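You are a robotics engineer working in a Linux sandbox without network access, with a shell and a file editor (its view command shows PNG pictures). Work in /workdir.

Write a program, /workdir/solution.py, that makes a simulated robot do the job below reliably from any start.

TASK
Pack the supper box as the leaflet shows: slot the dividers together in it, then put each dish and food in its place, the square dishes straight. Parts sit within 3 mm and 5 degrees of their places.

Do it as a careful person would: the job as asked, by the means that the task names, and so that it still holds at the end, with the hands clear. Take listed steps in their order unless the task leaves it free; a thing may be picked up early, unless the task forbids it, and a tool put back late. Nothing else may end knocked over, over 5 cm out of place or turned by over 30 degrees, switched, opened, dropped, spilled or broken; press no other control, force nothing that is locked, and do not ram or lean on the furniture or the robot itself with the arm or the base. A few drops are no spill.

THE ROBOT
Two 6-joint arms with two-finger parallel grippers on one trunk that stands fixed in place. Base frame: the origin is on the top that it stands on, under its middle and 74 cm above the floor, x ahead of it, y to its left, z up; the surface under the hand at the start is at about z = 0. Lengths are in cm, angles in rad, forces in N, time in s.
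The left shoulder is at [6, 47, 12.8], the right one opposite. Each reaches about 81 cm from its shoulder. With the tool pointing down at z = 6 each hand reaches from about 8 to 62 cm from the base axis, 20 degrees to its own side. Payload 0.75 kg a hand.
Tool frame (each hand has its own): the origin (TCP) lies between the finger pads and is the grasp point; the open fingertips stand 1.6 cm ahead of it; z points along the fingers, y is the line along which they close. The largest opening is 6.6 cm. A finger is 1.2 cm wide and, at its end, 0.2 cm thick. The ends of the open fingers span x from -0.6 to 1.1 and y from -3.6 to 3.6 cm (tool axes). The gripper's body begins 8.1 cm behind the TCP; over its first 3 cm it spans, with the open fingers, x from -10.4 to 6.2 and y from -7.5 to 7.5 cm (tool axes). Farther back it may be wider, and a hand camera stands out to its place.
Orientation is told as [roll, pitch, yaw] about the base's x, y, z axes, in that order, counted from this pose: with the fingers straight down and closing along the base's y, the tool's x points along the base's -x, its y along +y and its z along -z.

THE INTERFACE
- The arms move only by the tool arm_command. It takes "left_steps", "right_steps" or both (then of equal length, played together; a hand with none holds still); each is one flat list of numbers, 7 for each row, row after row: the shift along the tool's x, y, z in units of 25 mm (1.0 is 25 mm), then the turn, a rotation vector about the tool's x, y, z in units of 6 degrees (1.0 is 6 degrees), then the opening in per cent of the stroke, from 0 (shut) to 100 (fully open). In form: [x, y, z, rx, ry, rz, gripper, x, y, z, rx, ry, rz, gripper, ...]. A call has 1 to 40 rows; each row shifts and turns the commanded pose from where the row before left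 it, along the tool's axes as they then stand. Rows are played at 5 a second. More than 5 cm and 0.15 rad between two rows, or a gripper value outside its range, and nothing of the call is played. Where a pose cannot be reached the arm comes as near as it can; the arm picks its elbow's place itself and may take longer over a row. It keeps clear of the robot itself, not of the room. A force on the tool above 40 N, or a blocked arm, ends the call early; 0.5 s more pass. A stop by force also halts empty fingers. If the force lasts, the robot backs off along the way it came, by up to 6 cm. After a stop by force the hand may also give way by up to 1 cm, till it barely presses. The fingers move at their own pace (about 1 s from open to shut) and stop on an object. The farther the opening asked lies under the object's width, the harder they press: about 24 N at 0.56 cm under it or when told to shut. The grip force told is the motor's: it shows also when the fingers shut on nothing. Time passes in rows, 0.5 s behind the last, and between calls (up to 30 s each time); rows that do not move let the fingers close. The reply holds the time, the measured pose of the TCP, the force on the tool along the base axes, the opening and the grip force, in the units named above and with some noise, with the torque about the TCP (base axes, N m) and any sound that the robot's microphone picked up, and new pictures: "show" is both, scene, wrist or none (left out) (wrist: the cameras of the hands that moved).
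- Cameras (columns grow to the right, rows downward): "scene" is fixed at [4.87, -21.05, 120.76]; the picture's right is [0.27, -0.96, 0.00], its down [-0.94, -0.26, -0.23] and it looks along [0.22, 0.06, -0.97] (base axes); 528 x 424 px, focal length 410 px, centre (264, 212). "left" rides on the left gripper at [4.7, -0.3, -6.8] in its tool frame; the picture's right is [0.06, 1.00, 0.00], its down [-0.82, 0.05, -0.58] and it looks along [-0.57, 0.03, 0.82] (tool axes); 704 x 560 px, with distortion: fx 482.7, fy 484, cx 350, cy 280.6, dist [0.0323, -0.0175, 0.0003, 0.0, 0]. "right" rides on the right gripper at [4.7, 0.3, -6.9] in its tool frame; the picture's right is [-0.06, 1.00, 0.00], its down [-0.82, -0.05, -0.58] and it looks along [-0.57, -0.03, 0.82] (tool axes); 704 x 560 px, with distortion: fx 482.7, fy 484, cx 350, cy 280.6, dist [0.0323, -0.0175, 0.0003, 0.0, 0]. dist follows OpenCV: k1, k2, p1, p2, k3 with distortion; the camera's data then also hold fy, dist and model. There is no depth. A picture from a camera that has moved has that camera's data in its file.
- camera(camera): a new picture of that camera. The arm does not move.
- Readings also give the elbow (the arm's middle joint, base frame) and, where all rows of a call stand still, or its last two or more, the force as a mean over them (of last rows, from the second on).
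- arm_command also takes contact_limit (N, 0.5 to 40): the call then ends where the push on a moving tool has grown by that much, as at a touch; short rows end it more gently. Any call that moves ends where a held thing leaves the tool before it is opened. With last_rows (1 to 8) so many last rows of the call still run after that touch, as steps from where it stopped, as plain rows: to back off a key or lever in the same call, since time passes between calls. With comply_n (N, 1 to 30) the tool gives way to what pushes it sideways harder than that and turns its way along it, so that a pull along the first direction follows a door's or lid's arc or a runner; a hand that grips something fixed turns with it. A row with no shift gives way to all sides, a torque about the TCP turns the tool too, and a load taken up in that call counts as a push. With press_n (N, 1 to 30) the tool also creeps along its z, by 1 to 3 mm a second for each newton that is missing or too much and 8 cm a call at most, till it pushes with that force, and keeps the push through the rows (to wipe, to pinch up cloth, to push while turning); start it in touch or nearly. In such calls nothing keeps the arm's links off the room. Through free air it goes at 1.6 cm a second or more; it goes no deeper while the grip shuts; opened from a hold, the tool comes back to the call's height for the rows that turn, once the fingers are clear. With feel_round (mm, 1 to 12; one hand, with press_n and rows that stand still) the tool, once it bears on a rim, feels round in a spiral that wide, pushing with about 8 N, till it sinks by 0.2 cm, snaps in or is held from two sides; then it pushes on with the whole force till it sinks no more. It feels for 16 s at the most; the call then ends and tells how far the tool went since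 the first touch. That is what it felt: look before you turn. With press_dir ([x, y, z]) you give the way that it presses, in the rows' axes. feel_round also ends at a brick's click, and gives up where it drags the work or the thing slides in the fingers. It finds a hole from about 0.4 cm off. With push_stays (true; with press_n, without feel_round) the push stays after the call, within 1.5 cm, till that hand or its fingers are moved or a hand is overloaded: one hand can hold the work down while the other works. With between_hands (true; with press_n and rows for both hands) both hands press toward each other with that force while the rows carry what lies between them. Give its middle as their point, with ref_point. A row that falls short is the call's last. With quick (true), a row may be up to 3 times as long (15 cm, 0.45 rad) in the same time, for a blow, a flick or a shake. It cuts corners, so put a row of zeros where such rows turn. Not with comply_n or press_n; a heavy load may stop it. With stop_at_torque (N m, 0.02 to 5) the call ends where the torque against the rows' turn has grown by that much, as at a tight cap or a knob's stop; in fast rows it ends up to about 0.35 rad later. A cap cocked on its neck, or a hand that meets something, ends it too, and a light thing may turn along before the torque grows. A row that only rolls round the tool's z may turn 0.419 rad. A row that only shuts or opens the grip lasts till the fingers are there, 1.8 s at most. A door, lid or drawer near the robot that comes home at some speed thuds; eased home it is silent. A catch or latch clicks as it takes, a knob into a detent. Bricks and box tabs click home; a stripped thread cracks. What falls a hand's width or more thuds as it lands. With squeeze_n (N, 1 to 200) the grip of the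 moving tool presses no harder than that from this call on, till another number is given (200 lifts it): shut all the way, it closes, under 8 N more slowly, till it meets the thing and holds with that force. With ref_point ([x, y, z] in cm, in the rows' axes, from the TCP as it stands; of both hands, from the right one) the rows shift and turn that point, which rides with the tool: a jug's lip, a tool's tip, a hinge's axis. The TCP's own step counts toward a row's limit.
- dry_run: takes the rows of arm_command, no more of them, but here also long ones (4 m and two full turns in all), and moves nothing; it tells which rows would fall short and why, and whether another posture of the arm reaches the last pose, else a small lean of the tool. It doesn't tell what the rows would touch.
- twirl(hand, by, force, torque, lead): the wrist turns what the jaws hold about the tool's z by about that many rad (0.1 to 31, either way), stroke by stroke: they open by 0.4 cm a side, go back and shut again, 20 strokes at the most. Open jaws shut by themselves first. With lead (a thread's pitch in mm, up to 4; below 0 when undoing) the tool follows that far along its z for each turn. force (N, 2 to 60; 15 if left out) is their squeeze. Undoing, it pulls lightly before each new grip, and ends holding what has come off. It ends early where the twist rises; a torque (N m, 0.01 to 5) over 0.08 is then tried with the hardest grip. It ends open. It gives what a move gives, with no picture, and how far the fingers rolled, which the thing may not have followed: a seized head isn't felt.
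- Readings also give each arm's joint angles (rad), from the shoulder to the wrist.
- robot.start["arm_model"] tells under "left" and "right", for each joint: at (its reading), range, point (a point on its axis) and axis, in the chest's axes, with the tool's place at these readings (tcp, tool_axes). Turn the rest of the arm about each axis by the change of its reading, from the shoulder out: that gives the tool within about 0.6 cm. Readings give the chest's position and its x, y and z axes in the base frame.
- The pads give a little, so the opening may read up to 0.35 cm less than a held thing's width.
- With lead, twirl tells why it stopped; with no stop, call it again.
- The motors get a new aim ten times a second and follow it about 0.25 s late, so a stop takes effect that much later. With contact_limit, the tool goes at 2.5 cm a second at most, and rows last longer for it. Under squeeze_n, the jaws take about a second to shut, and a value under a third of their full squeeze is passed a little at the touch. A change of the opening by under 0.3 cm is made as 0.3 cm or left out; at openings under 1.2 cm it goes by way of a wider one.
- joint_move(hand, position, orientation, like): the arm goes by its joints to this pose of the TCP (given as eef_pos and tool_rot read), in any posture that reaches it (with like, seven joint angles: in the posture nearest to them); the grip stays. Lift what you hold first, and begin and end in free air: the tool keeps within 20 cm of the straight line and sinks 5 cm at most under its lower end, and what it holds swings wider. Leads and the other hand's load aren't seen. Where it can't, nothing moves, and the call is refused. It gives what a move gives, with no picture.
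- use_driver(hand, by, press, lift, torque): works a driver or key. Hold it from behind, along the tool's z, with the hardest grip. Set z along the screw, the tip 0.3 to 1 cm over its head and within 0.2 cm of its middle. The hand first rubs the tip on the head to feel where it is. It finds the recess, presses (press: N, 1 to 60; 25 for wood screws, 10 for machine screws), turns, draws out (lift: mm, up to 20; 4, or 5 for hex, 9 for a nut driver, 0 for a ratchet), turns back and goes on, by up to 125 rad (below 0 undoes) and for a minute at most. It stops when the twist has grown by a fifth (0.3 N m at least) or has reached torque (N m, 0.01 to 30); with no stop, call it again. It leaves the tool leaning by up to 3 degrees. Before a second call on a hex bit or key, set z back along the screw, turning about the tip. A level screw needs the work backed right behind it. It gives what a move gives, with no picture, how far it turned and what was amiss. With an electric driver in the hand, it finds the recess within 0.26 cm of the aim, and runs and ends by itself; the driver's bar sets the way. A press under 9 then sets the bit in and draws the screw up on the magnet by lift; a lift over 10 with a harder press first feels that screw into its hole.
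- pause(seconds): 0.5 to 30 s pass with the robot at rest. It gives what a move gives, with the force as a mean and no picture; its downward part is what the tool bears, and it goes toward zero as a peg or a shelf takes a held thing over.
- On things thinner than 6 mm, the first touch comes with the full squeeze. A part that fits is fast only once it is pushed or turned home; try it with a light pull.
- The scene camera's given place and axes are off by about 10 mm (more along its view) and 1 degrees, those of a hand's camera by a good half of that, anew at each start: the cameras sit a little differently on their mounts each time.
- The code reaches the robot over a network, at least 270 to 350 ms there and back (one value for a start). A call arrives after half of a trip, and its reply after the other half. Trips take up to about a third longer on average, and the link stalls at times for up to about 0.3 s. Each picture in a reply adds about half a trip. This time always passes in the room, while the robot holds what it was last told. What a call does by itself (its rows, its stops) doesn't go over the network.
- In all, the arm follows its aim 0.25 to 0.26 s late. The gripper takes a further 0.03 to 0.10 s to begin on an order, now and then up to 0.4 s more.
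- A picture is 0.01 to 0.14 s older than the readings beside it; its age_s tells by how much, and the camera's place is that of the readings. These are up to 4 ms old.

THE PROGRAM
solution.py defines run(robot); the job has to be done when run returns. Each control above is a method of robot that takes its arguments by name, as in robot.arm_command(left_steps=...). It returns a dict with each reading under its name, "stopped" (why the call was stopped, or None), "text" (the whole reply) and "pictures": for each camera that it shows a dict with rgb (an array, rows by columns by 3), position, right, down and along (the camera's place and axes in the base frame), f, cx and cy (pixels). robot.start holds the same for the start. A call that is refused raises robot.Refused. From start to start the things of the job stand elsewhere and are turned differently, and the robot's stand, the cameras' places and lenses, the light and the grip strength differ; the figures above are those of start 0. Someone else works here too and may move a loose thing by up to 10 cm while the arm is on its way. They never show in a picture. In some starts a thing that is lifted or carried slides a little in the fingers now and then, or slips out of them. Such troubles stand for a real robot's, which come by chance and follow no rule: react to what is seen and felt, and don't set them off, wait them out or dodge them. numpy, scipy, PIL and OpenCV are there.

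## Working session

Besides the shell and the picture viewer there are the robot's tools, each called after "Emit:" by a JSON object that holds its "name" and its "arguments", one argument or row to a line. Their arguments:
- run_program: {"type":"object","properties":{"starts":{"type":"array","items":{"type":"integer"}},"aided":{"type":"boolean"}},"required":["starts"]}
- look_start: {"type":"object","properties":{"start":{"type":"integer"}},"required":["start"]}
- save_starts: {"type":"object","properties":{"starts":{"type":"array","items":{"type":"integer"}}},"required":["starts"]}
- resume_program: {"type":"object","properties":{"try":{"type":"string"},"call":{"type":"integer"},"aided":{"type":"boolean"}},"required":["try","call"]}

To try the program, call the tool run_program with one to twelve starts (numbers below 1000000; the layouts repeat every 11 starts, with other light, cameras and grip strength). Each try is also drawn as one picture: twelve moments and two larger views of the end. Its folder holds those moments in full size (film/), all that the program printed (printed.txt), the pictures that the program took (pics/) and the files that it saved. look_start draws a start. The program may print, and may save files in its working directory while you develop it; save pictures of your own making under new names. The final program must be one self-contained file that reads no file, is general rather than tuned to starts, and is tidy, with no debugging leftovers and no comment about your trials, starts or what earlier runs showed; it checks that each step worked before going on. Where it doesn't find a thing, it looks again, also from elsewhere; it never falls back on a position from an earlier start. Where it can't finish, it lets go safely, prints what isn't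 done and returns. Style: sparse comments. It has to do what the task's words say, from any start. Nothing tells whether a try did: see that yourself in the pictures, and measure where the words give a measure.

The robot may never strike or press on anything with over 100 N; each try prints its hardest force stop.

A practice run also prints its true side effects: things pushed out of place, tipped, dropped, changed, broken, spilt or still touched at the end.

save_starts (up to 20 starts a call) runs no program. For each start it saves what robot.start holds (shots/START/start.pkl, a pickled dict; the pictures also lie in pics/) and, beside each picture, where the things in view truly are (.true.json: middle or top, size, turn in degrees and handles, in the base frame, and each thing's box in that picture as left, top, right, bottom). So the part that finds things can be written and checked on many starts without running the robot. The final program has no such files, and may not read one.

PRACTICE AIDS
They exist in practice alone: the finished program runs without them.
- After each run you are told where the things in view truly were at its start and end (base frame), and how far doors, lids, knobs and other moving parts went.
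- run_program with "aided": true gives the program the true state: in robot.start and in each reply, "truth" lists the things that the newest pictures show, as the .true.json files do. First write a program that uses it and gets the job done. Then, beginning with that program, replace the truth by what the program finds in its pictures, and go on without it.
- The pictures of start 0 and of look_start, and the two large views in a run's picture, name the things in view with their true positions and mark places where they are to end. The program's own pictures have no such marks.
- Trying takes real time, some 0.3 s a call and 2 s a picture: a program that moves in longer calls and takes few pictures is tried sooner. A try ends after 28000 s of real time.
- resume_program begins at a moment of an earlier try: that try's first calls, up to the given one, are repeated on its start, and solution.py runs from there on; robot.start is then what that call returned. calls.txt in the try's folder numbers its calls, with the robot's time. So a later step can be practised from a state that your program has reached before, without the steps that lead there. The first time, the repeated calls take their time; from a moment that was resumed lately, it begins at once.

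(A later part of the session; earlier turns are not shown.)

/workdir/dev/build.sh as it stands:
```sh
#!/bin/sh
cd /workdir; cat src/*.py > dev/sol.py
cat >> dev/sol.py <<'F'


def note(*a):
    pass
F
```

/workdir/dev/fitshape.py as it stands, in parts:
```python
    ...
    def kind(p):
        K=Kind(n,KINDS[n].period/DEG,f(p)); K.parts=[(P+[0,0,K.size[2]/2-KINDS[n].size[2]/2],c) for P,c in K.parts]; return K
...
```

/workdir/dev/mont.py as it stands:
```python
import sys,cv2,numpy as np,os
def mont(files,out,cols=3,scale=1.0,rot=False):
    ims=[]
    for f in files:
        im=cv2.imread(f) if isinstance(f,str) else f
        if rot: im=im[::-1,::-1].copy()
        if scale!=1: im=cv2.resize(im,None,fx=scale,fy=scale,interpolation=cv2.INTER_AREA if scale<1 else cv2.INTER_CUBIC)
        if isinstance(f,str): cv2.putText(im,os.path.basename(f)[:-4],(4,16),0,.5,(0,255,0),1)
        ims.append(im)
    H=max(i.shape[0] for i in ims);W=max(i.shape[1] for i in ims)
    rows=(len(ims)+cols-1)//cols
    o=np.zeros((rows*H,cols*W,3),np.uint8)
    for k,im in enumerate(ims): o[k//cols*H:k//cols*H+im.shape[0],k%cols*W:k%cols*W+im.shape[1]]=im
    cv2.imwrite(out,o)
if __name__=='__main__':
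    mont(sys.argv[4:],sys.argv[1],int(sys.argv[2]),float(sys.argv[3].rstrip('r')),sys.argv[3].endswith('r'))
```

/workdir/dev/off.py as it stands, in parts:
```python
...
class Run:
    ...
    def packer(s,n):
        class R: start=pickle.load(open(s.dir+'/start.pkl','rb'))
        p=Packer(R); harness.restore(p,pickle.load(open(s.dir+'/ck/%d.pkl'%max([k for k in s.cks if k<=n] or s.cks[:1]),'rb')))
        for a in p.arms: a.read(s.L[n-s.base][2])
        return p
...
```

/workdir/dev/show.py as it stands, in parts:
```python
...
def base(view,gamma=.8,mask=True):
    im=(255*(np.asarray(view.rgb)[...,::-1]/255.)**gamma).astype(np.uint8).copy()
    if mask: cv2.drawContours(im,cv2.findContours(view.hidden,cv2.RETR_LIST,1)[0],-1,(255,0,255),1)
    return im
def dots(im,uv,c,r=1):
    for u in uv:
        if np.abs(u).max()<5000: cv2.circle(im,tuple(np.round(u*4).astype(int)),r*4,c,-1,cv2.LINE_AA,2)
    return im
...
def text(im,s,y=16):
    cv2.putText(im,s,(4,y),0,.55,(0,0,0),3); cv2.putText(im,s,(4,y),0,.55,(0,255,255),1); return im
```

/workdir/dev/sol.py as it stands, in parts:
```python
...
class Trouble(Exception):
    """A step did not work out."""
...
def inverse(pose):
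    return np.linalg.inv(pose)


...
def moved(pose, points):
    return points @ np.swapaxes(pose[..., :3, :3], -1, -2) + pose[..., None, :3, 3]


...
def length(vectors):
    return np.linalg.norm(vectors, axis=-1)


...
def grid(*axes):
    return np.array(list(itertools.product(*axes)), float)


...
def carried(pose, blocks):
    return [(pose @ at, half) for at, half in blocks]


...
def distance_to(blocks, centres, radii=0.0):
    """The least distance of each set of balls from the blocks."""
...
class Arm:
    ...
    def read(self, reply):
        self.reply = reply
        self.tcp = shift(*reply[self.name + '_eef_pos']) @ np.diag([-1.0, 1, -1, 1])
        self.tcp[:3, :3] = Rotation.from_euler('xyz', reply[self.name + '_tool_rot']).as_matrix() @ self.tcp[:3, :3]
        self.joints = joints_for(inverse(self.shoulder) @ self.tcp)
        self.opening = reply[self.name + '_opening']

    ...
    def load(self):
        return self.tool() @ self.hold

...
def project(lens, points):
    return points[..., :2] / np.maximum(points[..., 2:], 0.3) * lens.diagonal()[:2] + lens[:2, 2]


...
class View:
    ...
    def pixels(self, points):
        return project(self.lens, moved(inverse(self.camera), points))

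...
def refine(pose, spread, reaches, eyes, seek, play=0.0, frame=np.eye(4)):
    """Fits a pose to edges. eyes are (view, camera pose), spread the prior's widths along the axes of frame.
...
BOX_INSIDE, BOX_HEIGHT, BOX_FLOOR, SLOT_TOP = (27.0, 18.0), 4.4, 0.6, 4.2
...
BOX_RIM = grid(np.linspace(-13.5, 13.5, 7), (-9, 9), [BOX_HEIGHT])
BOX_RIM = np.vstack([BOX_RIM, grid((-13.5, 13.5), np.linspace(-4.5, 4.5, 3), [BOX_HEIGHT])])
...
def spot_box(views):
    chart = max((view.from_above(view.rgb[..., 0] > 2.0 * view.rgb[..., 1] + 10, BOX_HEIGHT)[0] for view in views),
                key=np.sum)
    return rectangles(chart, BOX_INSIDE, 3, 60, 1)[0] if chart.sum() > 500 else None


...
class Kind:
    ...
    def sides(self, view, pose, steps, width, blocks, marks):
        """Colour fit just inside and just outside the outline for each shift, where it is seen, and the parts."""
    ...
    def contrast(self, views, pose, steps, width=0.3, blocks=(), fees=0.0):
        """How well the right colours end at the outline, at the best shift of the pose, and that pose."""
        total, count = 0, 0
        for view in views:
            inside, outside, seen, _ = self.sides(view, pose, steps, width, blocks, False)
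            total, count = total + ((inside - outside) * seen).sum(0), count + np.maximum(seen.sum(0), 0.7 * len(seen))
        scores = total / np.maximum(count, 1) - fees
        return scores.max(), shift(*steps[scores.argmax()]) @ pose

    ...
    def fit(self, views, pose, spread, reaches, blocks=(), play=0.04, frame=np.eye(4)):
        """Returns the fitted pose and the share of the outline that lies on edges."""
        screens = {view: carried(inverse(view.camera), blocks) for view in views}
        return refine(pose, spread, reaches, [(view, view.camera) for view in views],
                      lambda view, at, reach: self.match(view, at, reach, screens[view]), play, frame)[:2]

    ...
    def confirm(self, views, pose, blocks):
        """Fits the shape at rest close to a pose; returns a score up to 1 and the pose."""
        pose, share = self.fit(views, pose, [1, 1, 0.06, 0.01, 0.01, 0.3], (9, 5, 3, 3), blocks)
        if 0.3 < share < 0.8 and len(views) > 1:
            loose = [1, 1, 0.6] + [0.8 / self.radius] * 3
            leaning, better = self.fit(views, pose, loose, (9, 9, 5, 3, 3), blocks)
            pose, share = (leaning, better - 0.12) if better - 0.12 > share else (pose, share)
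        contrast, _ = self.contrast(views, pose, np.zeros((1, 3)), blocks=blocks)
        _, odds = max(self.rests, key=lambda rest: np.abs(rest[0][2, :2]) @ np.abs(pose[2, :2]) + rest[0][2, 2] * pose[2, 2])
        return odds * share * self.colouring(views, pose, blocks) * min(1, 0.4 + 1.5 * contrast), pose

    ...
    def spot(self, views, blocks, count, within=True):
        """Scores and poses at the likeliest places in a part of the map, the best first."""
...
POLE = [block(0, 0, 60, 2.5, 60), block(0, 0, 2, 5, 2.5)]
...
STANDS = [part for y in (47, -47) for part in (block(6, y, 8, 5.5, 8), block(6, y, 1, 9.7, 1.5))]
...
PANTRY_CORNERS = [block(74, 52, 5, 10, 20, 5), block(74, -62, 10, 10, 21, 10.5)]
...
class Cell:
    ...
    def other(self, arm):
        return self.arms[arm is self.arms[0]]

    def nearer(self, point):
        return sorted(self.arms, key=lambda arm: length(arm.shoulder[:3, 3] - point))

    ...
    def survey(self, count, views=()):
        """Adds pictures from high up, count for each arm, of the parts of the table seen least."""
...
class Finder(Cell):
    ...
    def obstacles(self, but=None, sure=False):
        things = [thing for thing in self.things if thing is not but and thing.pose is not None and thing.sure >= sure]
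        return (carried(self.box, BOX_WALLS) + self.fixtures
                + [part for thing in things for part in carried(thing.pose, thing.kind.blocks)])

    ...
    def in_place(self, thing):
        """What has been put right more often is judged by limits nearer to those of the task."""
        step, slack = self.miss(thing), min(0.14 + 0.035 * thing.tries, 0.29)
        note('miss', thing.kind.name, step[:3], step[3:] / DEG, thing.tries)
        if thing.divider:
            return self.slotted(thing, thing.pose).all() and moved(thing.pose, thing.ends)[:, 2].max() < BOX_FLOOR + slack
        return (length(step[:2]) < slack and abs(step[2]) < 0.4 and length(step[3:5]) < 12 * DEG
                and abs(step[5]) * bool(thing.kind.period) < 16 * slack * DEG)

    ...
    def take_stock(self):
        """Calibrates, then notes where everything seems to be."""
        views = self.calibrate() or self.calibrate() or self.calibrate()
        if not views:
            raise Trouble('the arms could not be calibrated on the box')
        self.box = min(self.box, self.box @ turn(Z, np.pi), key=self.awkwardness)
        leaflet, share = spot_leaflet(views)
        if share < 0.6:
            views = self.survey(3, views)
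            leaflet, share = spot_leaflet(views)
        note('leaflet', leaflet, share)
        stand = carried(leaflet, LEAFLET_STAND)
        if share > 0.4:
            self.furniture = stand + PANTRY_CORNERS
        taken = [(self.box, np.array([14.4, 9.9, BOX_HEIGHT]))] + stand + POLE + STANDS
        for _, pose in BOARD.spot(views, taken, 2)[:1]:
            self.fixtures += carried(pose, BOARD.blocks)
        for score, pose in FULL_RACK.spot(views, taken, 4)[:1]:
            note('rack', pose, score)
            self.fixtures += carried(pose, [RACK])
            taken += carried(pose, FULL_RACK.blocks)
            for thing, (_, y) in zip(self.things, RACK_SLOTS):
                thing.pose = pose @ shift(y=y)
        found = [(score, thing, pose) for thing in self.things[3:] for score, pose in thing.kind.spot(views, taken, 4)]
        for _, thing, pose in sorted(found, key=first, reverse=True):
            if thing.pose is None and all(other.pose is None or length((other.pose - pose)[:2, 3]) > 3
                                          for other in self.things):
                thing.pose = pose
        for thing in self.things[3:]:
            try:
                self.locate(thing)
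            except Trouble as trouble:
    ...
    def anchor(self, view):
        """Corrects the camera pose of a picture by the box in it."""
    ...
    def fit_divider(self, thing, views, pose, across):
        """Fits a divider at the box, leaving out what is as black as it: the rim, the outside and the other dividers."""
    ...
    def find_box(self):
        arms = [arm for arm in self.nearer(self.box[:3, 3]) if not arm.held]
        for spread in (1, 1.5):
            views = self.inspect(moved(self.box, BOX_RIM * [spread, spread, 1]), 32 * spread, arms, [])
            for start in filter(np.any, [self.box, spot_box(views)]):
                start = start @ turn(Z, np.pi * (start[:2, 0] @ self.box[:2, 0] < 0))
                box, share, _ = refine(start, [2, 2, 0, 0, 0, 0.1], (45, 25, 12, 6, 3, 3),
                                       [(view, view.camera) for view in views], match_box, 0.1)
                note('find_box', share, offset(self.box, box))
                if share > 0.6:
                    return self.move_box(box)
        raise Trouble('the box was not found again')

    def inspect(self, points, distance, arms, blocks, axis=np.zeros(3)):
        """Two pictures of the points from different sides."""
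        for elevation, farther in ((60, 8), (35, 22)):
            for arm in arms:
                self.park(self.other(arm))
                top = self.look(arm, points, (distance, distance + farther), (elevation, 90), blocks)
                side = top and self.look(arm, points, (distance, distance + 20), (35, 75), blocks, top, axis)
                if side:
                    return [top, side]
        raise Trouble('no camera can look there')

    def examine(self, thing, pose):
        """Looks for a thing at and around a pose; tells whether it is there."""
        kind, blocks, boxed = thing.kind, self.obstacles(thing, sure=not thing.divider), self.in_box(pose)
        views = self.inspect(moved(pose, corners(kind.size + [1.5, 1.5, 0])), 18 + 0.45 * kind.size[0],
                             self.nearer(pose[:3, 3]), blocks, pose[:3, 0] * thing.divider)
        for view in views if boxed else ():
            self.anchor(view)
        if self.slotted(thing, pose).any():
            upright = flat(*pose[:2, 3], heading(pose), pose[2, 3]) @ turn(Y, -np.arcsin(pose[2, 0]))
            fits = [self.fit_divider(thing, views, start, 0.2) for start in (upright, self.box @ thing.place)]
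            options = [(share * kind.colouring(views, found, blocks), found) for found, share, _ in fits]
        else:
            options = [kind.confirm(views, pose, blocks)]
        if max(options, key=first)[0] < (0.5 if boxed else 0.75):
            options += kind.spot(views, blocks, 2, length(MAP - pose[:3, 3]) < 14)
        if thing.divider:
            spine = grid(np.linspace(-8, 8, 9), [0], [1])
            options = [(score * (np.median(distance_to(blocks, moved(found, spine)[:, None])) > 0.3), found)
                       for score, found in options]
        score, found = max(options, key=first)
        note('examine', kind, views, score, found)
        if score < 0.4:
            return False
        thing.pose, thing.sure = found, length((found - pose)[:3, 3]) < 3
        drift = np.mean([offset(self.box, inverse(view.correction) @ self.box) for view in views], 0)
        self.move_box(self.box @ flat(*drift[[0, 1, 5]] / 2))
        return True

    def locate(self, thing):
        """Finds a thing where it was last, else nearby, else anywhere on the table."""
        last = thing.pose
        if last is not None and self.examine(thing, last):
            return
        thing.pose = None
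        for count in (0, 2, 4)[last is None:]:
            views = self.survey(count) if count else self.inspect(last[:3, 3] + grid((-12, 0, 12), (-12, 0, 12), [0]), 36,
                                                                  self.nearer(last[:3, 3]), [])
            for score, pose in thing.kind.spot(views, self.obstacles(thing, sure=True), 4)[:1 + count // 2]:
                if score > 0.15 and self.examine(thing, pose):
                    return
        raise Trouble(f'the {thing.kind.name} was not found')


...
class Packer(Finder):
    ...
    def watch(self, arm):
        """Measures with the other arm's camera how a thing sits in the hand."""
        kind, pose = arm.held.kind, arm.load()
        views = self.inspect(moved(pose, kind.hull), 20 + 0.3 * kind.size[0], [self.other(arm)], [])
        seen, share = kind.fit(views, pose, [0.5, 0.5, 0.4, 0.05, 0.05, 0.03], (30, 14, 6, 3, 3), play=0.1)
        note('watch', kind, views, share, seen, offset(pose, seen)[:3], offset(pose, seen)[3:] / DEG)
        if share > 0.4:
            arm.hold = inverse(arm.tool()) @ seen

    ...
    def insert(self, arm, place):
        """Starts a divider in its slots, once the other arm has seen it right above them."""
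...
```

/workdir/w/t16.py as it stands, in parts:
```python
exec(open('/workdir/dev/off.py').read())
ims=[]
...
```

View /workdir/w/v1.jpg

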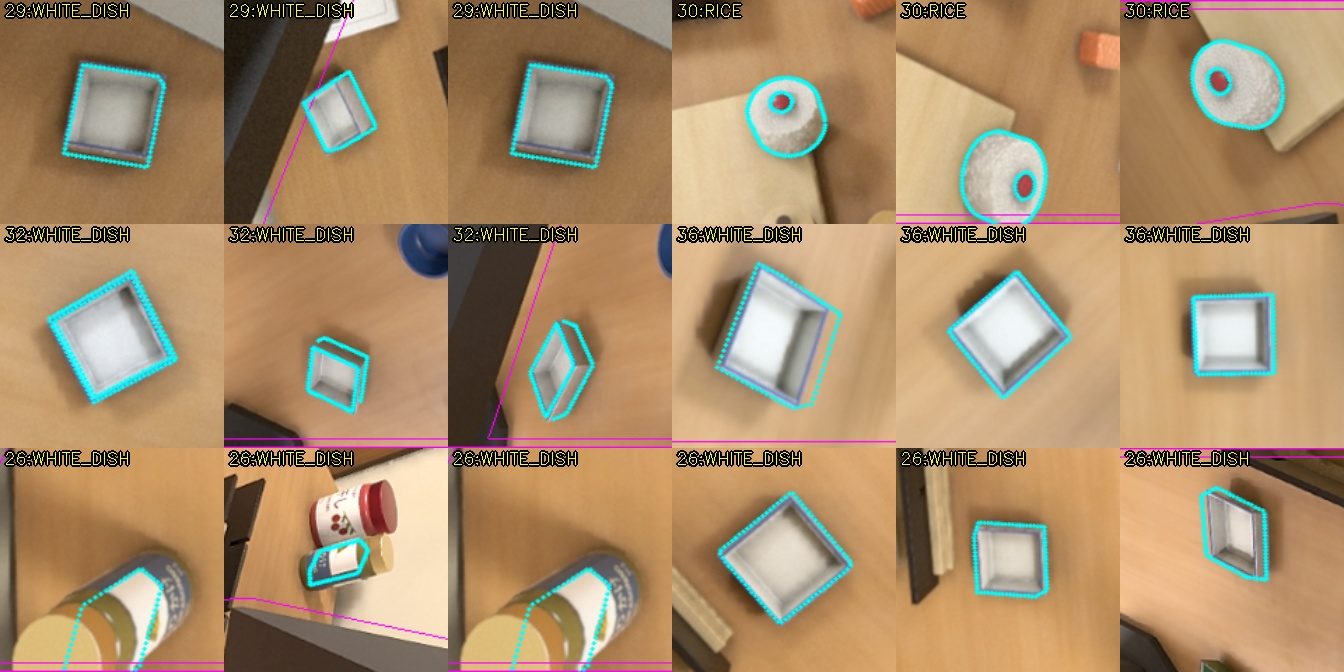

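```bash
cd /workdir; cat > w/e17.py <<'E'
import sys; sys.path.insert(0,'/workdir/dev'); from ed import *
sub('50',"""        return odds * share * self.colouring""","""        spine = moved(pose, np.linspace(-0.45, 0.45, 9)[:, None] * self.size * [1, 0, 0])
        odds *= np.median(distance_to(blocks, spine[:, None])) > 0.2
        return odds * share * self.colouring""")
cut('70',"        if thing.divider:\n            spine","        score, found = max(options","")
sub('70',"""        for view in views if boxed else ():
""","""        if not views:
            return False
        for view in views if boxed else ():
""")
sub('70','''        """Two pictures of the points from different sides."""''','''        """Two pictures of the points from different sides, or none."""''')
sub('70',"        raise Trouble('no camera can look there')","        return []")
sub('70',"filter(np.any, [self.box, spot_box(views)]):","filter(np.any, [self.box, spot_box(views)]) if views else ():")
cut('70',"    def locate(",None,'''    def guesses(self, thing):
        """Where a thing may be: where it was last, else nearby, else anywhere on the table."""
        last = thing.pose
        if last is not None:
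            yield last
        for count in (0, 2, 4)[last is None:]:
            views = self.survey(count) if count else self.inspect(last[:3, 3] + grid((-12, 0, 12), (-12, 0, 12), [0]), 36,
                                                                  self.nearer(last[:3, 3]), [])
            spots = thing.kind.spot(views, self.obstacles(thing, sure=not thing.divider), 6) if views else []
            yield from [pose for score, pose in spots if score > 0.2][:1 + count]

    def locate(self, thing):
        empty = []
        for pose in self.guesses(thing):
            if sum(length((pose - other)[:2, 3]) < 3 for other in empty) < 2:
                if self.examine(thing, pose):
                    return
                empty.append(pose)
        thing.pose = None
        raise Trouble(f'the {thing.kind.name} was not found')
''')
sub('70',"thing.kind.spot(views, taken, 4)]","thing.kind.spot(views, taken, 6)]")
sub('70',"        taken = [(self.box, np.array([14.4, 9.9, BOX_HEIGHT]))] + stand + POLE + STANDS","        taken = [(self.box, np.array([14.4, 9.9, BOX_HEIGHT]))] + stand + PANTRY_CORNERS + POLE + STANDS")
sub('80',"""[self.other(arm)], [])
        seen, share = kind.fit(""","""[self.other(arm)], [])
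        if not views:
            return
        seen, share = kind.fit(""")
sub('80',"""        for view in views:
            self.anchor(view)
        seen, share, clear = self.fit_divider(thing, views, pose, 0.5)
""","""        for view in views:
            self.anchor(view)
        seen, share, clear = self.fit_divider(thing, views, pose, 0.5) if views else (pose, 0, False)
""")
E
python3 w/e17.py; sh dev/build.sh; grep -v " step \| press \| settle " runs/022_start26/log.txt | awk '$1>330' | cut -c1-190 | sed -n 1,200p | grep -n "green\|PRINT\|anchor\|find_box" | sed -n 1,70p
```

```text
1:332 t821 r1117 anchor 0.92 130 [ 0.32 -0.42 -0.03] [ 0.04 -0.11 0.05]
2:332 t821 r1117 anchor 0.97 178 [ 0.67 -0.38 0.06] [ 0.05 -0.08 0. ]
5:332 t821 r1117 PRINT Packing the short divider: the short divider did not enter its slots.
8:338 t841 r1150 anchor 0.93 152 [ 0.43 -0.44 0.04] [ 0.09 -0.04 0.07]
9:338 t841 r1150 anchor 0.94 179 [ 0.7 -0.42 0.12] [ 0.09 -0.09 0.03]
12:350 t869 r1180 anchor 0.92 251 [ 0.53 -0.49 -0.02] [0.34 0.06 0.01]
13:350 t869 r1180 anchor 0.73 242 [ 0.45 -0.54 0.01] [ 0.13 0.16 -0.04]
17:352 t873 r1185 anchor 0.66 232 [ 0.21 -0.28 0.05] [0.07 0.1 0.01]
18:376 t913 r1236 anchor 0.80 208 [ 0.16 -0.25 0.1 ] [ 0.34 -0.07 0.05]
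19:376 t913 r1236 anchor 0.88 314 [ 0.49 -0.22 0.08] [ 0.02 -0.13 0. ]
22:376 t913 r1236 miss green dish [39.12 16.07 -0.59] [ 0.59 -0.5 8.6 ] 0
23:376 t913 r1236 choose green dish 4.96 inf left 15.00 [ 0.16 -0. 0.32] 5.60 6.60
24:380 t928 r1248 take green dish 0.73 1.00 <14.29 31.38 1.02 y78.7 t1.3> [-0.02 -0.01 0.11 0. -0.01 -0. ] TRUE d[-0.3 0.41 -0.12] y0.6 t0
26:384 t937 r1257 deliver green dish left 6.80 -0.11
28:386 t943 r1264 gauge green dish 0.61 <9.33 8.66 8.36 y-57.8 t1.0> [0.01 0.03 0.03] [-0.06 0.41 0.13] TRUE d[ 0.14 -0.2 -0.06] y0.0 t1
30:395 t961 r1283 examine green dish 0.74 <9.27 8.49 0.89 y32.0 t0.4> TRUE d[-0.25 -0.13 0.01] y0.3 t0
31:395 t961 r1283 miss green dish [15.86 13.04 -0.6 ] [ -0.36 -0.11 -38.26] 0
32:395 t961 r1283 choose green dish 4.47 2.94 right 0.00 [0. 0. 0.3] 5.60 6.60
33:400 t982 r1298 take green dish 0.73 1.00 <9.14 8.50 0.79 y32.2 t0.6> [-0.11 0.08 -0.1 0.01 -0.01 0. ] TRUE d[-0.14 -0.21 0.11] y0.0 t0
35:406 t994 r1309 deliver green dish right 1.88 0.12
36:408 t1000 r1315 gauge green dish 0.74 <16.07 -10.99 9.07 y159.6 t1.6> [ 0.01 -0.03 -0.05] [-0.81 -0.14 -0.02] TRUE d[-0.13 0.2 -0.07] y0.6 t2
37:408 t1000 r1315 anchor 0.17 64 [-0. -0.19 -0.14] [-0.03 0.09 -0.65]
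38:412 t1010 r1329 find_box 0.93 [ 0.06 -0.15 -0. -0. 0. -0. ]
39:412 t1010 r1329 PRINT Packing the green dish: the box was not where it had been.
40:413 t1012 r1331 deliver green dish right 1.88 0.12
41:416 t1021 r1341 gauge green dish 0.74 <16.13 -10.78 8.90 y159.6 t1.1> [-0. -0. 0.] [-0.2 -0.04 -0.08] TRUE d[-0.09 0.04 -0.1 ] y0.6 t1
42:416 t1021 r1341 anchor 0.18 73 [0.74 0.11 0.06] [-0.01 0.01 -1.41]
43:420 t1034 r1358 find_box 0.93 [ 0.02 0.03 0. -0. -0. -0. ]
44:420 t1034 r1358 PRINT Packing the green dish: the box was not where it had been.
45:421 t1037 r1361 deliver green dish right 1.85 0.13
46:424 t1042 r1368 gauge green dish 0.73 <16.13 -10.61 8.93 y159.8 t1.0> [-0. 0. 0.] [0.03 0.02 0.04] TRUE d[-0.11 0.13 -0.03] y0.4 t1
47:424 t1042 r1368 anchor 0.25 71 [ 0.39 -0.06 0.05] [ 0.01 -0.03 0.08]
48:428 t1056 r1386 find_box 0.89 [ 0.02 -0.02 -0. 0. -0. 0. ]
49:428 t1056 r1386 PRINT Packing the green dish: the box was not where it had been.
50:429 t1058 r1388 deliver green dish right 1.84 0.13
51:432 t1066 r1398 gauge green dish 0.74 <16.15 -10.62 8.90 y159.7 t1.0> [-0. -0. -0.] [-0.11 -0.09 -0.04] TRUE d[-0.07 0.13 -0.1 ] y0.5 t1
52:432 t1066 r1398 anchor 0.24 72 [ 0.67 -0.04 0.07] [ 0.01 -0.03 0.03]
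53:436 t1078 r1414 find_box 0.89 [ 0.01 0.02 -0. 0. -0. -0. ]
54:436 t1078 r1414 PRINT Packing the green dish: the box was not where it had been.
55:437 t1080 r1417 deliver green dish right 1.82 0.13
56:440 t1088 r1426 gauge green dish 0.72 <16.07 -10.59 8.92 y160.2 t0.8> [ 0. -0. -0.] [0. 0.01 0.04] TRUE d[-0.06 0.18 -0.02] y-0.0 t1
57:440 t1088 r1426 anchor 0.23 62 [-0. -0.06 0.07] [ 0.02 -0.04 0.05]
58:444 t1100 r1442 find_box 0.92 [ 0. -0.03 0. 0. -0. -0. ]
59:444 t1100 r1442 PRINT Packing the green dish: the box was not where it had been.
60:445 t1102 r1444 deliver green dish right 1.82 0.13
61:448 t1110 r1453 gauge green dish 0.75 <16.11 -10.59 8.90 y160.3 t0.7> [ 0. -0. -0.] [ 0.05 0.05 -0.03] TRUE d[-0.11 0.12 -0. ] y0.9 t1
62:448 t1110 r1453 anchor 0.23 62 [-0. -0.08 0.05] [ 0.01 -0.03 0.18]
63:452 t1122 r1468 find_box 0.89 [-0.01 0.01 -0. 0. -0. 0. ]
64:452 t1122 r1468 PRINT Packing the green dish: the box was not where it had been.
65:453 t1124 r1470 deliver green dish right 1.84 0.13
66:456 t1132 r1480 gauge green dish 0.66 <16.05 -10.94 8.46 y160.2 t0.6> [-0. 0.01 0.02] [0.79 0.15 0.16] TRUE d[-0.07 0.12 -0.06] y0.1 t1
67:456 t1132 r1480 anchor 0.54 52 [ 0.47 -0.06 0.05] [ 0.01 -0.07 -0.12]
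69:465 t1148 r1497 anchor 0.90 104 [0.05 0.02 0.08] [ 0.01 -0. 0.11]
70:465 t1148 r1497 anchor 0.92 133 [0.19 0.04 0.08] [ 0.07 -0.15 0.25]
71:465 t1148 r1497 examine green dish 0.86 <15.77 -10.56 1.53 y159.6 t0.2> TRUE d[ 0.04 -0.06 -0.03] y-0.3 t0
72:465 t1148 r1497 miss green dish [ 0.39 -0. 0.04] [-0.07 0.24 -0.65] 1
73:465 t1148 r1497 choose green dish 10.28 3.86 right 0.00 [-0. 0. 0.3] 5.60 6.10
74:467 t1157 r1505 anchor 0.98 282 [-0.07 0.01 0.04] [ 0.12 -0.03 0.05]
75:469 t1160 r1508 take green dish 0.71 1.00 <15.76 -10.63 1.53 y159.6 t0.3> [ 0.01 0.03 -0.06 0. -0.01 -0. ] TRUE d[ 0.1 -0.1 -0.03] y-0.3 t0
77:473 t1168 r1517 deliver green dish right 1.96 0.10
78:475 t1175 r1525 gauge green dish 0.58 <16.01 -10.57 8.36 y-19.3 t0.8> [ 0.02 -0.01 0.06] [-0.83 0.22 0.69] TRUE d[-0.04 0.06 -0.06] y-1.4 t0
79:475 t1175 r1525 anchor 0.54 52 [ 0.13 -0.02 0.06] [-0. -0.03 0.08]
81:484 t1191 r1542 anchor 0.88 131 [-0.07 0.06 0.05] [ 0.11 -0.4 0.16]
82:484 t1191 r1542 anchor 0.88 152 [ 0.03 0.1 -0.02] [-0.07 -0.22 0.24]
83:484 t1191 r1542 examine green dish 0.84 <15.93 -10.63 1.51 y-20.5 t0.1> TRUE d[-0.04 0.01 -0.01] y-0.1 t0
84:484 t1191 r1542 miss green dish [-0.17 0.02 0.02] [-0.08 0.08 -0.89] 2
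88:488 t1203 r1551 PRINT Packing the white dish: the white dish was not where it had been.
106:529 t1299 r1643 anchor 0.87 182 [-0.01 0.04 0.06] [ 0.19 -0.01 0.1 ]
108:539 t1316 r1663 anchor 0.83 214 [-0.04 0.14 0.08] [0.08 0.19 0.09]
109:539 t1316 r1663 anchor 0.88 182 [-0.09 0.16 -0.05] [0.01 0.18 0.14]
```

```bash
cd /workdir; cat > w/t17.py <<'E'
exec(open('/workdir/dev/off.py').read())
R=Run('022_start26'); ims=[]
for n in (408,432,456,529):
    p=R.packer(n); v=R.view(p,n)
    im=show.base(v); 
    screens=[part for arm in p.arms if arm.held for part in carried(arm.load(),arm.held.kind.blocks)]
    screens=carried(inverse(p.box),screens)
    seen,share,m=refine(p.box,[0.4,0.4,0.15,0.005,0.005,0.012],(25,12,6,3,3),[(v,v.camera)],functools.partial(match_box,blocks=screens,divided=True))
    show.dots(im,project(v.lens,moved(inverse(v.camera)@seen,m[0].points)),(0,255,0)); show.dots(im,v.pixels(moved(p.box,BOX_RIM)),(255,0,255))
    ims.append(show.text(im,'%d %.2f'%(n,share)))
mont(ims,'/workdir/w/v1.jpg',2)
E
python3 w/t17.py; grep -v " step \| press \| settle " runs/022_start26/log.txt | awk '$1>484' | cut -c1-170 | grep -v "anchor\|miss" | sed -n 1,120p
```

```text
488 t1203 r1551 take white dish 0.03 0.00 <31.09 26.29 1.00 y-2.0 t0.5> [ 0.02 -0.9 0. -0. 0. 0.02] TRUE d[ 0.36 -8.49 -0.1 ] y1.4 t0
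488 t1203 r1551 PRINT Packing the white dish: the white dish was not where it had been.
493 t1214 r1561 examine white dish 0.67 <31.19 17.56 0.90 y-0.3 t0.2> TRUE d[-0.02 0.23 0. ] y-0.2 t0
497 t1223 r1570 examine white dish 0.84 <31.18 17.61 0.92 y-0.3 t0.3> TRUE d[-0.01 0.18 -0.02] y-0.2 t0
497 t1223 r1570 choose white dish 4.45 7.08 left 0.00 [0. 0. 0.3] 5.60 6.60
500 t1231 r1576 take white dish 0.87 1.00 <31.19 17.63 0.95 y-0.4 t0.4> [ 0.01 0.02 0.03 0. -0. -0. ] TRUE d[-0.02 0.16 -0.05] y-0.1 t0
503 t1237 r1581 gripped 5.60 5.60 [ 0.09 0.03 0.12 -0. 0. 0. ]
504 t1240 r1586 deliver white dish left inf -1.00
504 t1240 r1586 relay 150 2.21
506 t1244 r1591 gauge white dish 0.89 <9.96 6.96 8.30 y33.6 t1.2> [ 0.04 -0.01 0. ] [ 0.32 -0.27 0.14] TRUE d[ 0.14 0.19 -0. ] y-0.2 t1
510 t1251 r1599 put [ 0.01 -0.03 0.02 -0. -0. 0. ]
516 t1265 r1613 examine white dish 0.58 <9.96 6.87 0.94 y33.6 t1.2> TRUE d[ 0.13 0.19 -0.04] y-0.2 t0
516 t1265 r1613 choose white dish 4.60 2.56 right 0.00 [0. 0. 0.3] 5.60 6.60
520 t1280 r1625 take white dish 0.72 1.00 <9.86 6.90 0.82 y33.5 t0.6> [-0.07 0.08 -0.12 0. -0.01 -0. ] TRUE d[0.19 0.1 0.08] y-0.1 t0
526 t1291 r1633 gripped 5.60 5.60 [ 0.01 0.02 0.14 -0. -0. 0. ]
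527 t1294 r1637 deliver white dish right 3.10 0.05
529 t1299 r1642 gauge white dish 0.70 <24.45 -13.95 9.06 y-19.7 t0.5> [ 0.04 0.01 -0.03] [-0.36 0.06 0.07] TRUE d[-0.08 -0.02 -0.06] y0.1 t1
533 t1306 r1651 put [ 0.04 -0.02 -0.03 0. 0. 0. ]
539 t1316 r1664 examine white dish 0.86 <24.71 -13.87 1.55 y-19.6 t0.2> TRUE d[-0.06 0.01 -0.05] y0.0 t0
539 t1316 r1664 choose blue bowl 2.54 1.73 right 15.00 [0.05 0.2 0.48] 5.30 6.60
542 t1324 r1670 take blue bowl 0.81 1.00 <25.43 11.05 1.18 y-7.3 t0.8> [-0.14 -0.04 -0.06 -0. 0.01 -0.13] TRUE d[0.23 0.24 0.12] y0.0 t0
547 t1332 r1678 gripped 5.42 5.30 [ 0.08 0.03 0.33 0. -0.01 0. ]
548 t1336 r1682 deliver blue bowl right 0.64 0.41
550 t1342 r1690 gauge blue bowl 0.63 <33.01 -16.87 9.50 y-138.9 t1.8> [ 0.03 -0.01 -0.08] [-1.01 -0.39 0.42] TRUE d[ 0.06 0.12 -0.1 ] y0.0 t1
554 t1349 r1699 put [-0.01 0.02 0.06 -0. 0. 0. ]
561 t1365 r1714 examine blue bowl 0.75 <33.56 -16.93 1.88 y-145.1 t0.3> TRUE d[ 0.14 -0.01 0.02] y0.0 t0
561 t1365 r1714 choose omelette inf 0.35 right 0.00 [0. 0. 0.05] 2.80 4.80
564 t1372 r1720 take omelette 0.97 1.00 <34.88 -58.16 1.50 y6.4 t0.3> [-0.05 -0.03 0.17 -0.01 0. 0. ] TRUE d[-0.42 0.1 -0.3 ] y-0.0 t0
567 t1378 r1725 gripped 2.69 2.80 [0.02 0.08 0.16 0. 0. 0.01]
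568 t1382 r1729 deliver omelette right 0.21 0.58
570 t1389 r1739 gauge omelette 0.93 <16.35 -10.63 8.69 y-19.2 t2.0> [-0.03 -0.01 0.08] [0.72 2.61 0.19] TRUE d[ 0.03 -0.08 -0.09] y-0.4 t1
575 t1397 r1749 put [-0.03 0.06 0.08 -0. -0. 0. ]
581 t1408 r1761 examine omelette 0.95 <15.94 -10.92 2.35 y-19.7 t0.2> TRUE d[-0.02 0.11 -0.05] y0.1 t0
581 t1408 r1761 choose salmon inf 0.35 right 0.00 [0. 0. 0.05] 2.63 3.96
584 t1415 r1766 take salmon 0.78 1.00 <36.46 -41.38 2.47 y33.9 t0.1> [ 0.02 -0.09 0.06 0. -0. -0. ] TRUE d[-0.19 0.11 -0.07] y-0.4 t0
587 t1420 r1771 gripped 2.52 2.63 [ 0.04 -0.05 0.14 0. 0.01 0. ]
588 t1423 r1775 deliver salmon right 0.13 0.64
590 t1428 r1782 gauge salmon 0.85 <24.98 -13.98 8.71 y-19.3 t1.4> [-0. -0. -0.09] [0.21 1.87 0.13] TRUE d[ 0.03 0. -0.11] y-0.2 t1
593 t1433 r1788 put [ 0.02 0.07 0.04 0. -0.01 0. ]
599 t1447 r1801 examine salmon 0.92 <24.80 -14.03 2.30 y-19.7 t0.0> TRUE d[-0.01 0.05 -0. ] y0.1 t0
599 t1447 r1801 choose radish inf 1.71 right 15.00 [-0.05 -0.05 0.56] 3.50 5.50
602 t1454 r1807 take radish 0.98 0.71 <15.63 -37.32 1.78 y0.1 t0.7> [ 0.06 -0.03 0.29 0.01 0. 0.02] TRUE d[-0.21 0.06 -0.18] y0.0 t0
605 t1461 r1812 gripped 3.39 3.50 [ 0.06 -0.02 0.15 0. 0. 0.01]
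606 t1464 r1816 deliver radish right 1.26 0.25
608 t1468 r1822 gauge radish 0.98 <33.63 -17.23 8.86 y-19.5 t0.6> [ 0.02 0.01 -0.04] [ 0.68 0.15 -0.1 ] TRUE d[-0.01 -0.01 -0.16] y0.0 t1
611 t1473 r1828 put [-0. -0.06 0.04 -0. 0. -0. ]
617 t1484 r1839 examine radish 0.94 <33.38 -17.19 2.71 y-31.4 t0.1> TRUE d[-0.08 0.02 -0.01] y0.0 t0
617 t1484 r1839 choose bean sweet inf 0.97 right 0.00 [ 0. -0. -0.6] 4.80 6.60
620 t1490 r1844 take bean sweet 1.00 1.00 <18.06 -29.26 1.81 y-9.6 t0.9> [ 0.07 -0.06 0.18 -0. -0. -0.04] TRUE d[-0.14 0.06 -0.21] y0.0 t0
623 t1497 r1849 gripped 4.65 4.80 [-0.05 0.01 0.21 0. -0. 0.01]
624 t1500 r1852 deliver bean sweet right 1.02 0.33
626 t1505 r1858 gauge bean sweet 0.75 <19.46 -2.08 8.78 y-19.4 t0.8> [-0.01 -0.01 -0.05] [ 0.8 0.68 -0.03] TRUE d[ 0.09 0.13 -0.18] y0.0 t1
632 t1514 r1869 put [ 0.08 0.09 0.07 0. -0. 0. ]
638 t1526 r1880 examine bean sweet 0.88 <19.24 -2.03 2.16 y-35.2 t0.3> TRUE d[0.1 0.12 0.04] y0.0 t0
638 t1526 r1880 choose soy pot inf 0.15 right 0.00 [-0. 0. -0.45] 3.75 5.75
641 t1534 r1886 take soy pot 0.88 1.00 <44.58 -36.08 2.55 y11.5 t0.7> [-0. -0.02 0.03 -0.01 0. 0.07] TRUE d[-0.21 0.04 -0.05] y0.0 t0
646 t1543 r1893 gripped 3.71 3.75 [-0.02 0.11 0.21 -0.01 0. 0. ]
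647 t1546 r1896 deliver soy pot right 0.04 1.12
649 t1551 r1903 gauge soy pot 0.82 <28.14 -4.90 10.00 y40.1 t0.5> [0.02 0. 0.01] [-0.06 0.03 -0.45] TRUE d[-0.02 -0.03 0. ] y0.0 t1
652 t1557 r1910 put [ 0.03 -0.03 0.01 -0. -0. -0. ]
658 t1567 r1919 examine soy pot 0.71 <27.83 -5.24 3.09 y40.7 t0.6> TRUE d[0.08 0.07 0.01] y0.0 t0
658 t1567 r1919 choose rice cake inf 0.51 right 0.00 [ 0. -0. -0.4] 5.25 6.60
661 t1576 r1926 take rice cake 0.72 1.00 <42.27 -50.03 2.71 y18.2 t18.6> [-0.03 -0.04 0.01 -0.01 -0.01 0.01] TRUE d[-0.21 0.18 -0.11] y0.0 t19
665 t1584 r1933 gripped 4.48 5.25 [ 0.08 -0.11 0.28 -0. 0.01 0.01]
666 t1585 r1935 PRINT Packing the rice cake: the rice cake was not gripped well.
671 t1595 r1943 examine rice cake 0.95 <42.28 -50.15 2.71 y19.4 t18.8> TRUE d[-0.22 0.21 -0.11] y0.0 t19
671 t1595 r1943 choose rice cake inf 0.53 right 0.00 [ 0. -0. -0.4] 5.25 6.60
674 t1601 r1948 take rice cake 0.73 1.00 <42.30 -50.13 2.74 y19.2 t18.4> [ 0.01 0.01 0.03 0. -0.01 -0. ] TRUE d[-0.24 0.2 -0.14] y0.0 t19
677 t1608 r1954 gripped 4.51 5.25 [-0.02 0.1 0.34 -0. 0.01 0.01]
678 t1610 r1956 PRINT Packing the rice cake: the rice cake was not gripped well.
683 t1621 r1966 examine rice cake 0.88 <42.16 -50.04 2.74 y18.1 t19.1> TRUE d[-0.2 0.2 -0.14] y0.0 t19
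683 t1621 r1966 choose rice cake inf 0.55 right 0.00 [ 0. -0. -0.4] 5.25 6.60
686 t1628 r1972 take rice cake 0.76 1.00 <42.19 -50.06 2.73 y17.5 t18.8> [ 0.03 -0.03 -0.01 -0. -0. -0.01] TRUE d[-0.23 0.22 -0.13] y0.0 t19
689 t1635 r1978 gripped 4.51 5.25 [-0.07 -0.03 0.16 0. 0. 0.01]
690 t1636 r1980 PRINT Packing the rice cake: the rice cake was not gripped well.
695 t1648 r1990 examine rice cake 0.90 <42.23 -50.10 2.71 y17.6 t18.9> TRUE d[-0.28 0.18 -0.11] y0.0 t19
695 t1648 r1990 choose rice cake inf 0.57 right 0.00 [ 0. -0. -0.4] 5.25 6.60
698 t1656 r1997 take rice cake 0.72 1.00 <42.20 -50.09 2.73 y20.0 t18.6> [-0.03 0.02 0. -0.01 -0. 0.04] TRUE d[-0.24 0.17 -0.13] y0.0 t19
702 t1664 r2004 gripped 4.55 5.25 [-0.04 0. 0.24 -0. 0. 0. ]
703 t1666 r2005 PRINT Packing the rice cake: the rice cake was not gripped well.
708 t1676 r2014 examine rice cake 0.92 <42.19 -50.08 2.73 y17.3 t18.8> TRUE d[-0.25 0.15 -0.13] y0.0 t19
708 t1676 r2015 choose rice cake inf 0.57 right 0.00 [ 0. -0. -0.4] 5.25 6.60
711 t1684 r2021 take rice cake 0.67 1.00 <42.23 -50.09 2.74 y19.3 t18.6> [ 0.03 -0.01 0.02 -0.01 -0. 0.03] TRUE d[-0.28 0.17 -0.14] y0.0 t19
715 t1692 r2028 gripped 4.62 5.25 [ 0.02 0.1 0.18 -0. 0. 0.01]
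716 t1696 r2032 deliver rice cake right 0.61 0.43
718 t1702 r2041 gauge rice cake 0.48 <36.76 -7.86 9.12 y146.3 t4.5> [-0.22 -0.04 0.35] [0.31 3.76 0.49] TRUE d[-0.21 0.12 0.38] y0.0 t1
724 t1712 r2052 put [-0.05 0.01 -0.06 -0. 0. -0. ]
730 t1723 r2063 examine rice cake 0.79 <36.54 -8.60 2.43 y131.9 t0.4> TRUE d[ 0. -0.03 0.07] y0.0 t0
730 t1723 r2063 choose rice cake 10.30 0.89 right 0.00 [ 0. -0. -0.4] 5.25 6.12
734 t1730 r2070 take rice cake 0.52 1.00 <36.52 -8.49 2.45 y132.0 t0.9> [ 0.13 -0.04 0.03 -0.01 -0.01 0.01] TRUE d[-0.07 0.03 0.05] y0.0 t0
737 t1737 r2077 gripped 4.69 5.25 [-0.01 0.09 0.25 -0. 0.01 -0. ]
738 t1740 r2081 deliver rice cake right 0.77 0.45
740 t1744 r2088 gauge rice cake 0.40 <36.38 -8.26 9.21 y-140.3 t1.2> [-0.13 -0.04 0.09] [-0.97 0.99 -0.65] TRUE d[-0.2 0.04 0.19] y0.0 t1
743 t1750 r2095 put [ 0.01 -0.02 -0.01 0.01 -0. 0. ]
749 t1762 r2107 examine rice cake 0.86 <36.42 -8.27 2.52 y-152.6 t0.2> TRUE d[-0.04 0. -0.02] y0.0 t0
753 t1771 r2115 examine long divider 0.60 <25.61 -9.46 2.17 y160.4 t1.7> TRUE d[-0.7 -0.07 0.23] y0.1 t0
757 t1779 r2122 examine short divider 0.80 <30.76 -10.86 2.27 y-109.7 t0.3> TRUE d[ 0.41 -0.03 0.13] y0.1 t0
761 t1789 r2130 examine short divider 0.85 <21.98 -8.14 2.57 y-109.6 t0.1> TRUE d[-0.14 -0.03 -0.17] y0.1 t0
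765 t1798 r2138 examine green dish 0.54 <15.89 -10.91 1.54 y-20.5 t0.6> TRUE d[ 0.02 0.15 -0.04] y0.0 t0
769 t1805 r2145 examine white dish 0.95 <24.72 -14.06 1.58 y-19.5 t0.3> TRUE d[-0.08 0.02 -0.08] y-0.0 t0
773 t1816 r2154 examine blue bowl 0.89 <33.46 -17.12 1.88 y-142.0 t0.5> TRUE d[ 0.02 -0.04 0.02] y0.0 t0
777 t1826 r2163 examine omelette 1.00 <15.98 -10.89 2.38 y-19.8 t0.2> TRUE d[-0.03 0.12 -0.08] y0.3 t0
781 t1835 r2170 examine salmon 0.82 <24.74 -14.01 2.33 y-19.5 t0.1> TRUE d[-0.02 0.07 -0.03] y-0.1 t0
785 t1842 r2177 examine radish 0.65 <33.39 -17.17 2.68 y-35.4 t0.9> TRUE d[-0.09 0.04 0.02] y0.0 t0
789 t1848 r2184 examine bean sweet 0.95 <19.24 -2.02 2.13 y-36.2 t0.3> TRUE d[0.07 0.11 0.07] y0.0 t0
793 t1856 r2190 examine soy pot 0.75 <27.79 -5.21 3.08 y33.0 t0.5> TRUE d[0.07 0.04 0.02] y0.0 t0
797 t1865 r2198 examine rice cake 0.82 <36.46 -8.35 2.55 y-152.3 t0.4> TRUE d[-0.06 -0. -0.05] y0.0 t0
797 t1865 r2198 PRINT The supper box is packed.
797 t1865 r2198 ABORT 
```

View /workdir/w/v1.jpg

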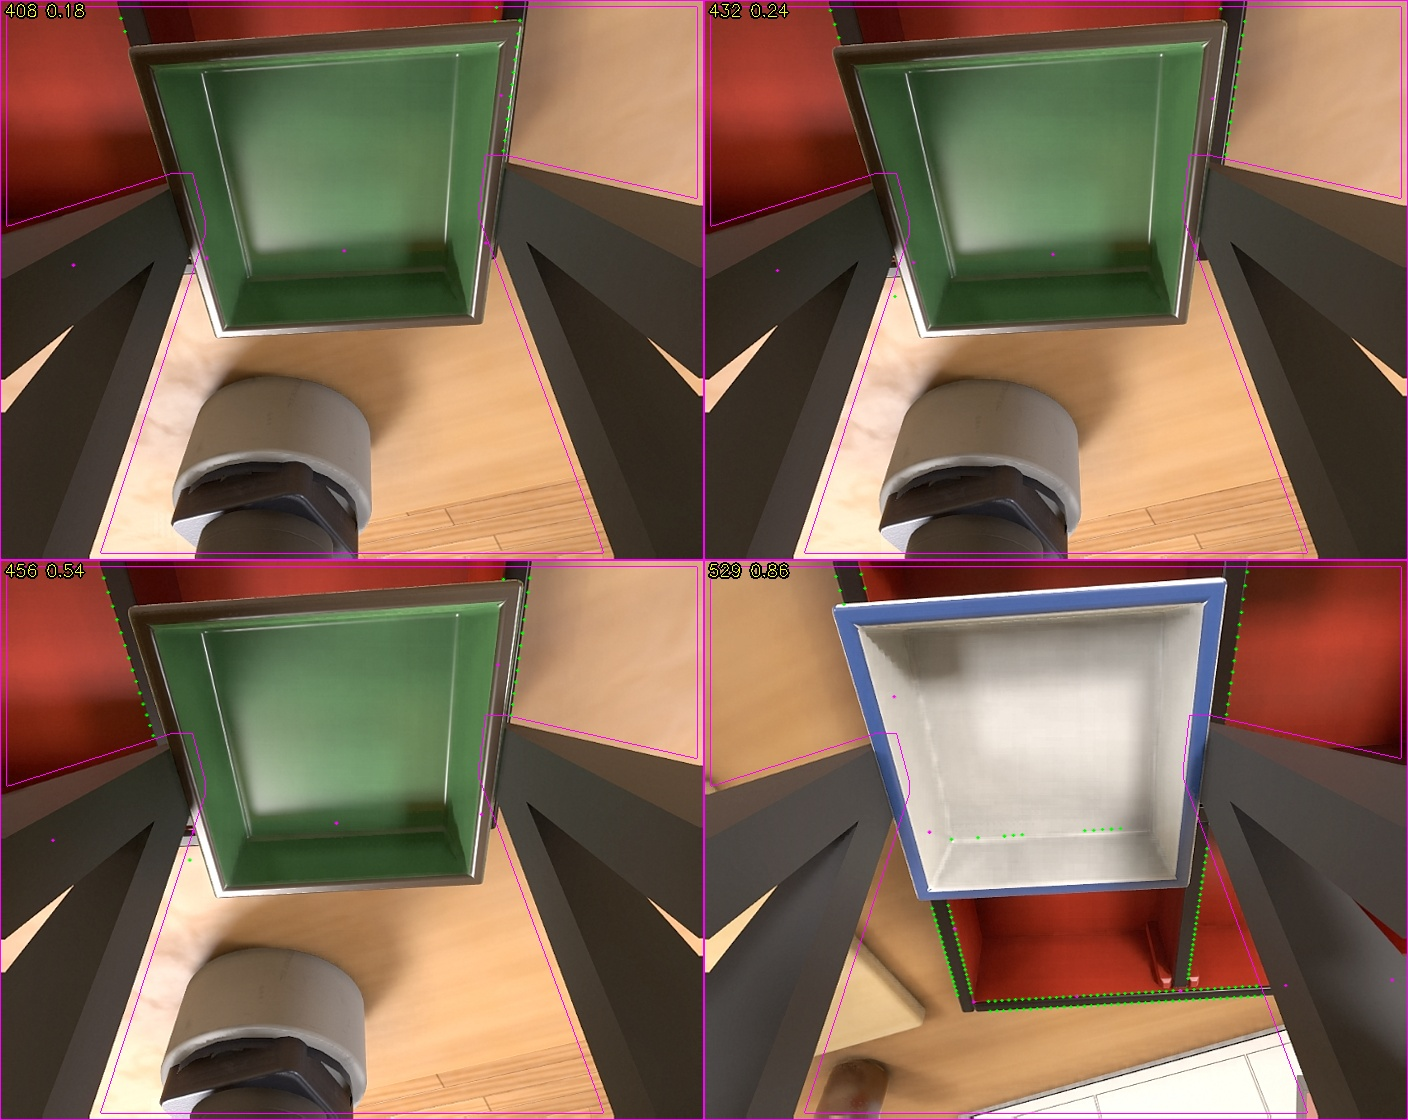

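```bash
cd /workdir; python3 - <<'E'
exec(open('/workdir/dev/off.py').read())
R=Run('022_start26')
T={}
for r in R.L:
    for t in r[2].get('truth') or []: T[t['name']]=t
for k,t in T.items(): print(k,t.get('size'),t.get('centre'))
for n in (664,665,715,716,718,724,725,737,738,740,623,624,646,605):
    r=R.L[n][2]; print(n,r['right_opening'],r['right_grip_force'],{k:v for k,v in R.L[n][1].items() if 'steps' not in k})
mont([cv2.cvtColor(cv2.imread(f),cv2.COLOR_BGR2RGB)[...,::-1] for f in sorted(glob.glob('runs/022_start26/ov/*')) if f.split('/')[-1][:3] in('711','718','734','740')],'w/v1.jpg',2)
E
tail -5 runs/022_start26/printed.txt; ls runs/022_start26
```

```text
lacquer supper box [28.2, 19.2, 4.4] [26.6, -9.8, 2.2]
long divider [26.8, 0.6, 3.6] [26.6, -9.8, 2.4]
short divider [17.8, 0.6, 3.6] [30.9, -11.3, 2.4]
little blue bowl [5.4, 5.4, 2.5] [33.8, -17.2, 1.9]
square white dish [5.7, 5.7, 1.8] [25.0, -14.2, 1.5]
square green dish [5.7, 5.7, 1.8] [16.3, -11.0, 1.5]
simmered radish round [3.5, 3.5, 3.1] [33.7, -17.2, 2.7]
grilled salmon piece [4.0, 2.6, 2.3] [25.1, -14.1, 2.3]
rolled omelette slice [3.8, 2.8, 2.4] [16.3, -11.0, 2.3]
moulded rice cake [5.2, 5.2, 3.8] [36.8, -8.4, 2.5]
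lidded soy pot [3.8, 3.8, 4.9] [28.1, -5.3, 3.1]
pink bean sweet [4.8, 4.8, 3.1] [19.6, -2.2, 2.2]
divider rack [15.0, 12.2, 1.6] [42.3, 20.9, 0.8]
leaflet [42.0, 19.3, 26.5] [60.7, -11.7, 13.3]
food board [25.0, 17.0, 1.2] [32.4, -41.0, 0.6]
rice seasoning jar [4.8, 4.8, 9.5] [67.7, 40.0, 4.8]
rice vinegar bottle [6.2, 6.2, 20.0] [68.9, -60.0, 10.0]
pickled shallots jar [6.6, 6.6, 9.0] [67.7, -70.0, 4.5]
pickled plums jar [7.0, 7.0, 8.5] [68.9, 49.0, 4.3]
664 6.61 0.2 {}
665 4.48 10.1 {'squeeze_n': 4}
715 4.62 3.2 {'squeeze_n': 4}
716 4.58 3.2 {}
718 4.58 2.5 {'show': 'wrist'}
724 4.58 2.9 {}
725 6.09 0.0 {'squeeze_n': 200}
737 4.69 2.7 {'squeeze_n': 4}
738 4.69 2.3 {}
740 4.69 2.1 {'show': 'wrist'}
623 4.65 5.6 {'squeeze_n': 4}
624 4.65 4.7 {}
646 3.71 8.6 {'squeeze_n': 8}
605 3.39 3.6 {'squeeze_n': 4}
Packing the rice cake: the rice cake was not gripped well.
Packing the rice cake: the rice cake was not gripped well.
Packing the rice cake: the rice cake was not gripped well.
Packing the rice cake: the rice cake was not gripped well.
The supper box is packed.
calls.txt
ck
film
film.png
log.txt
ov
pics
printed.txt
rec.pkl
solution.py
start.pkl
```

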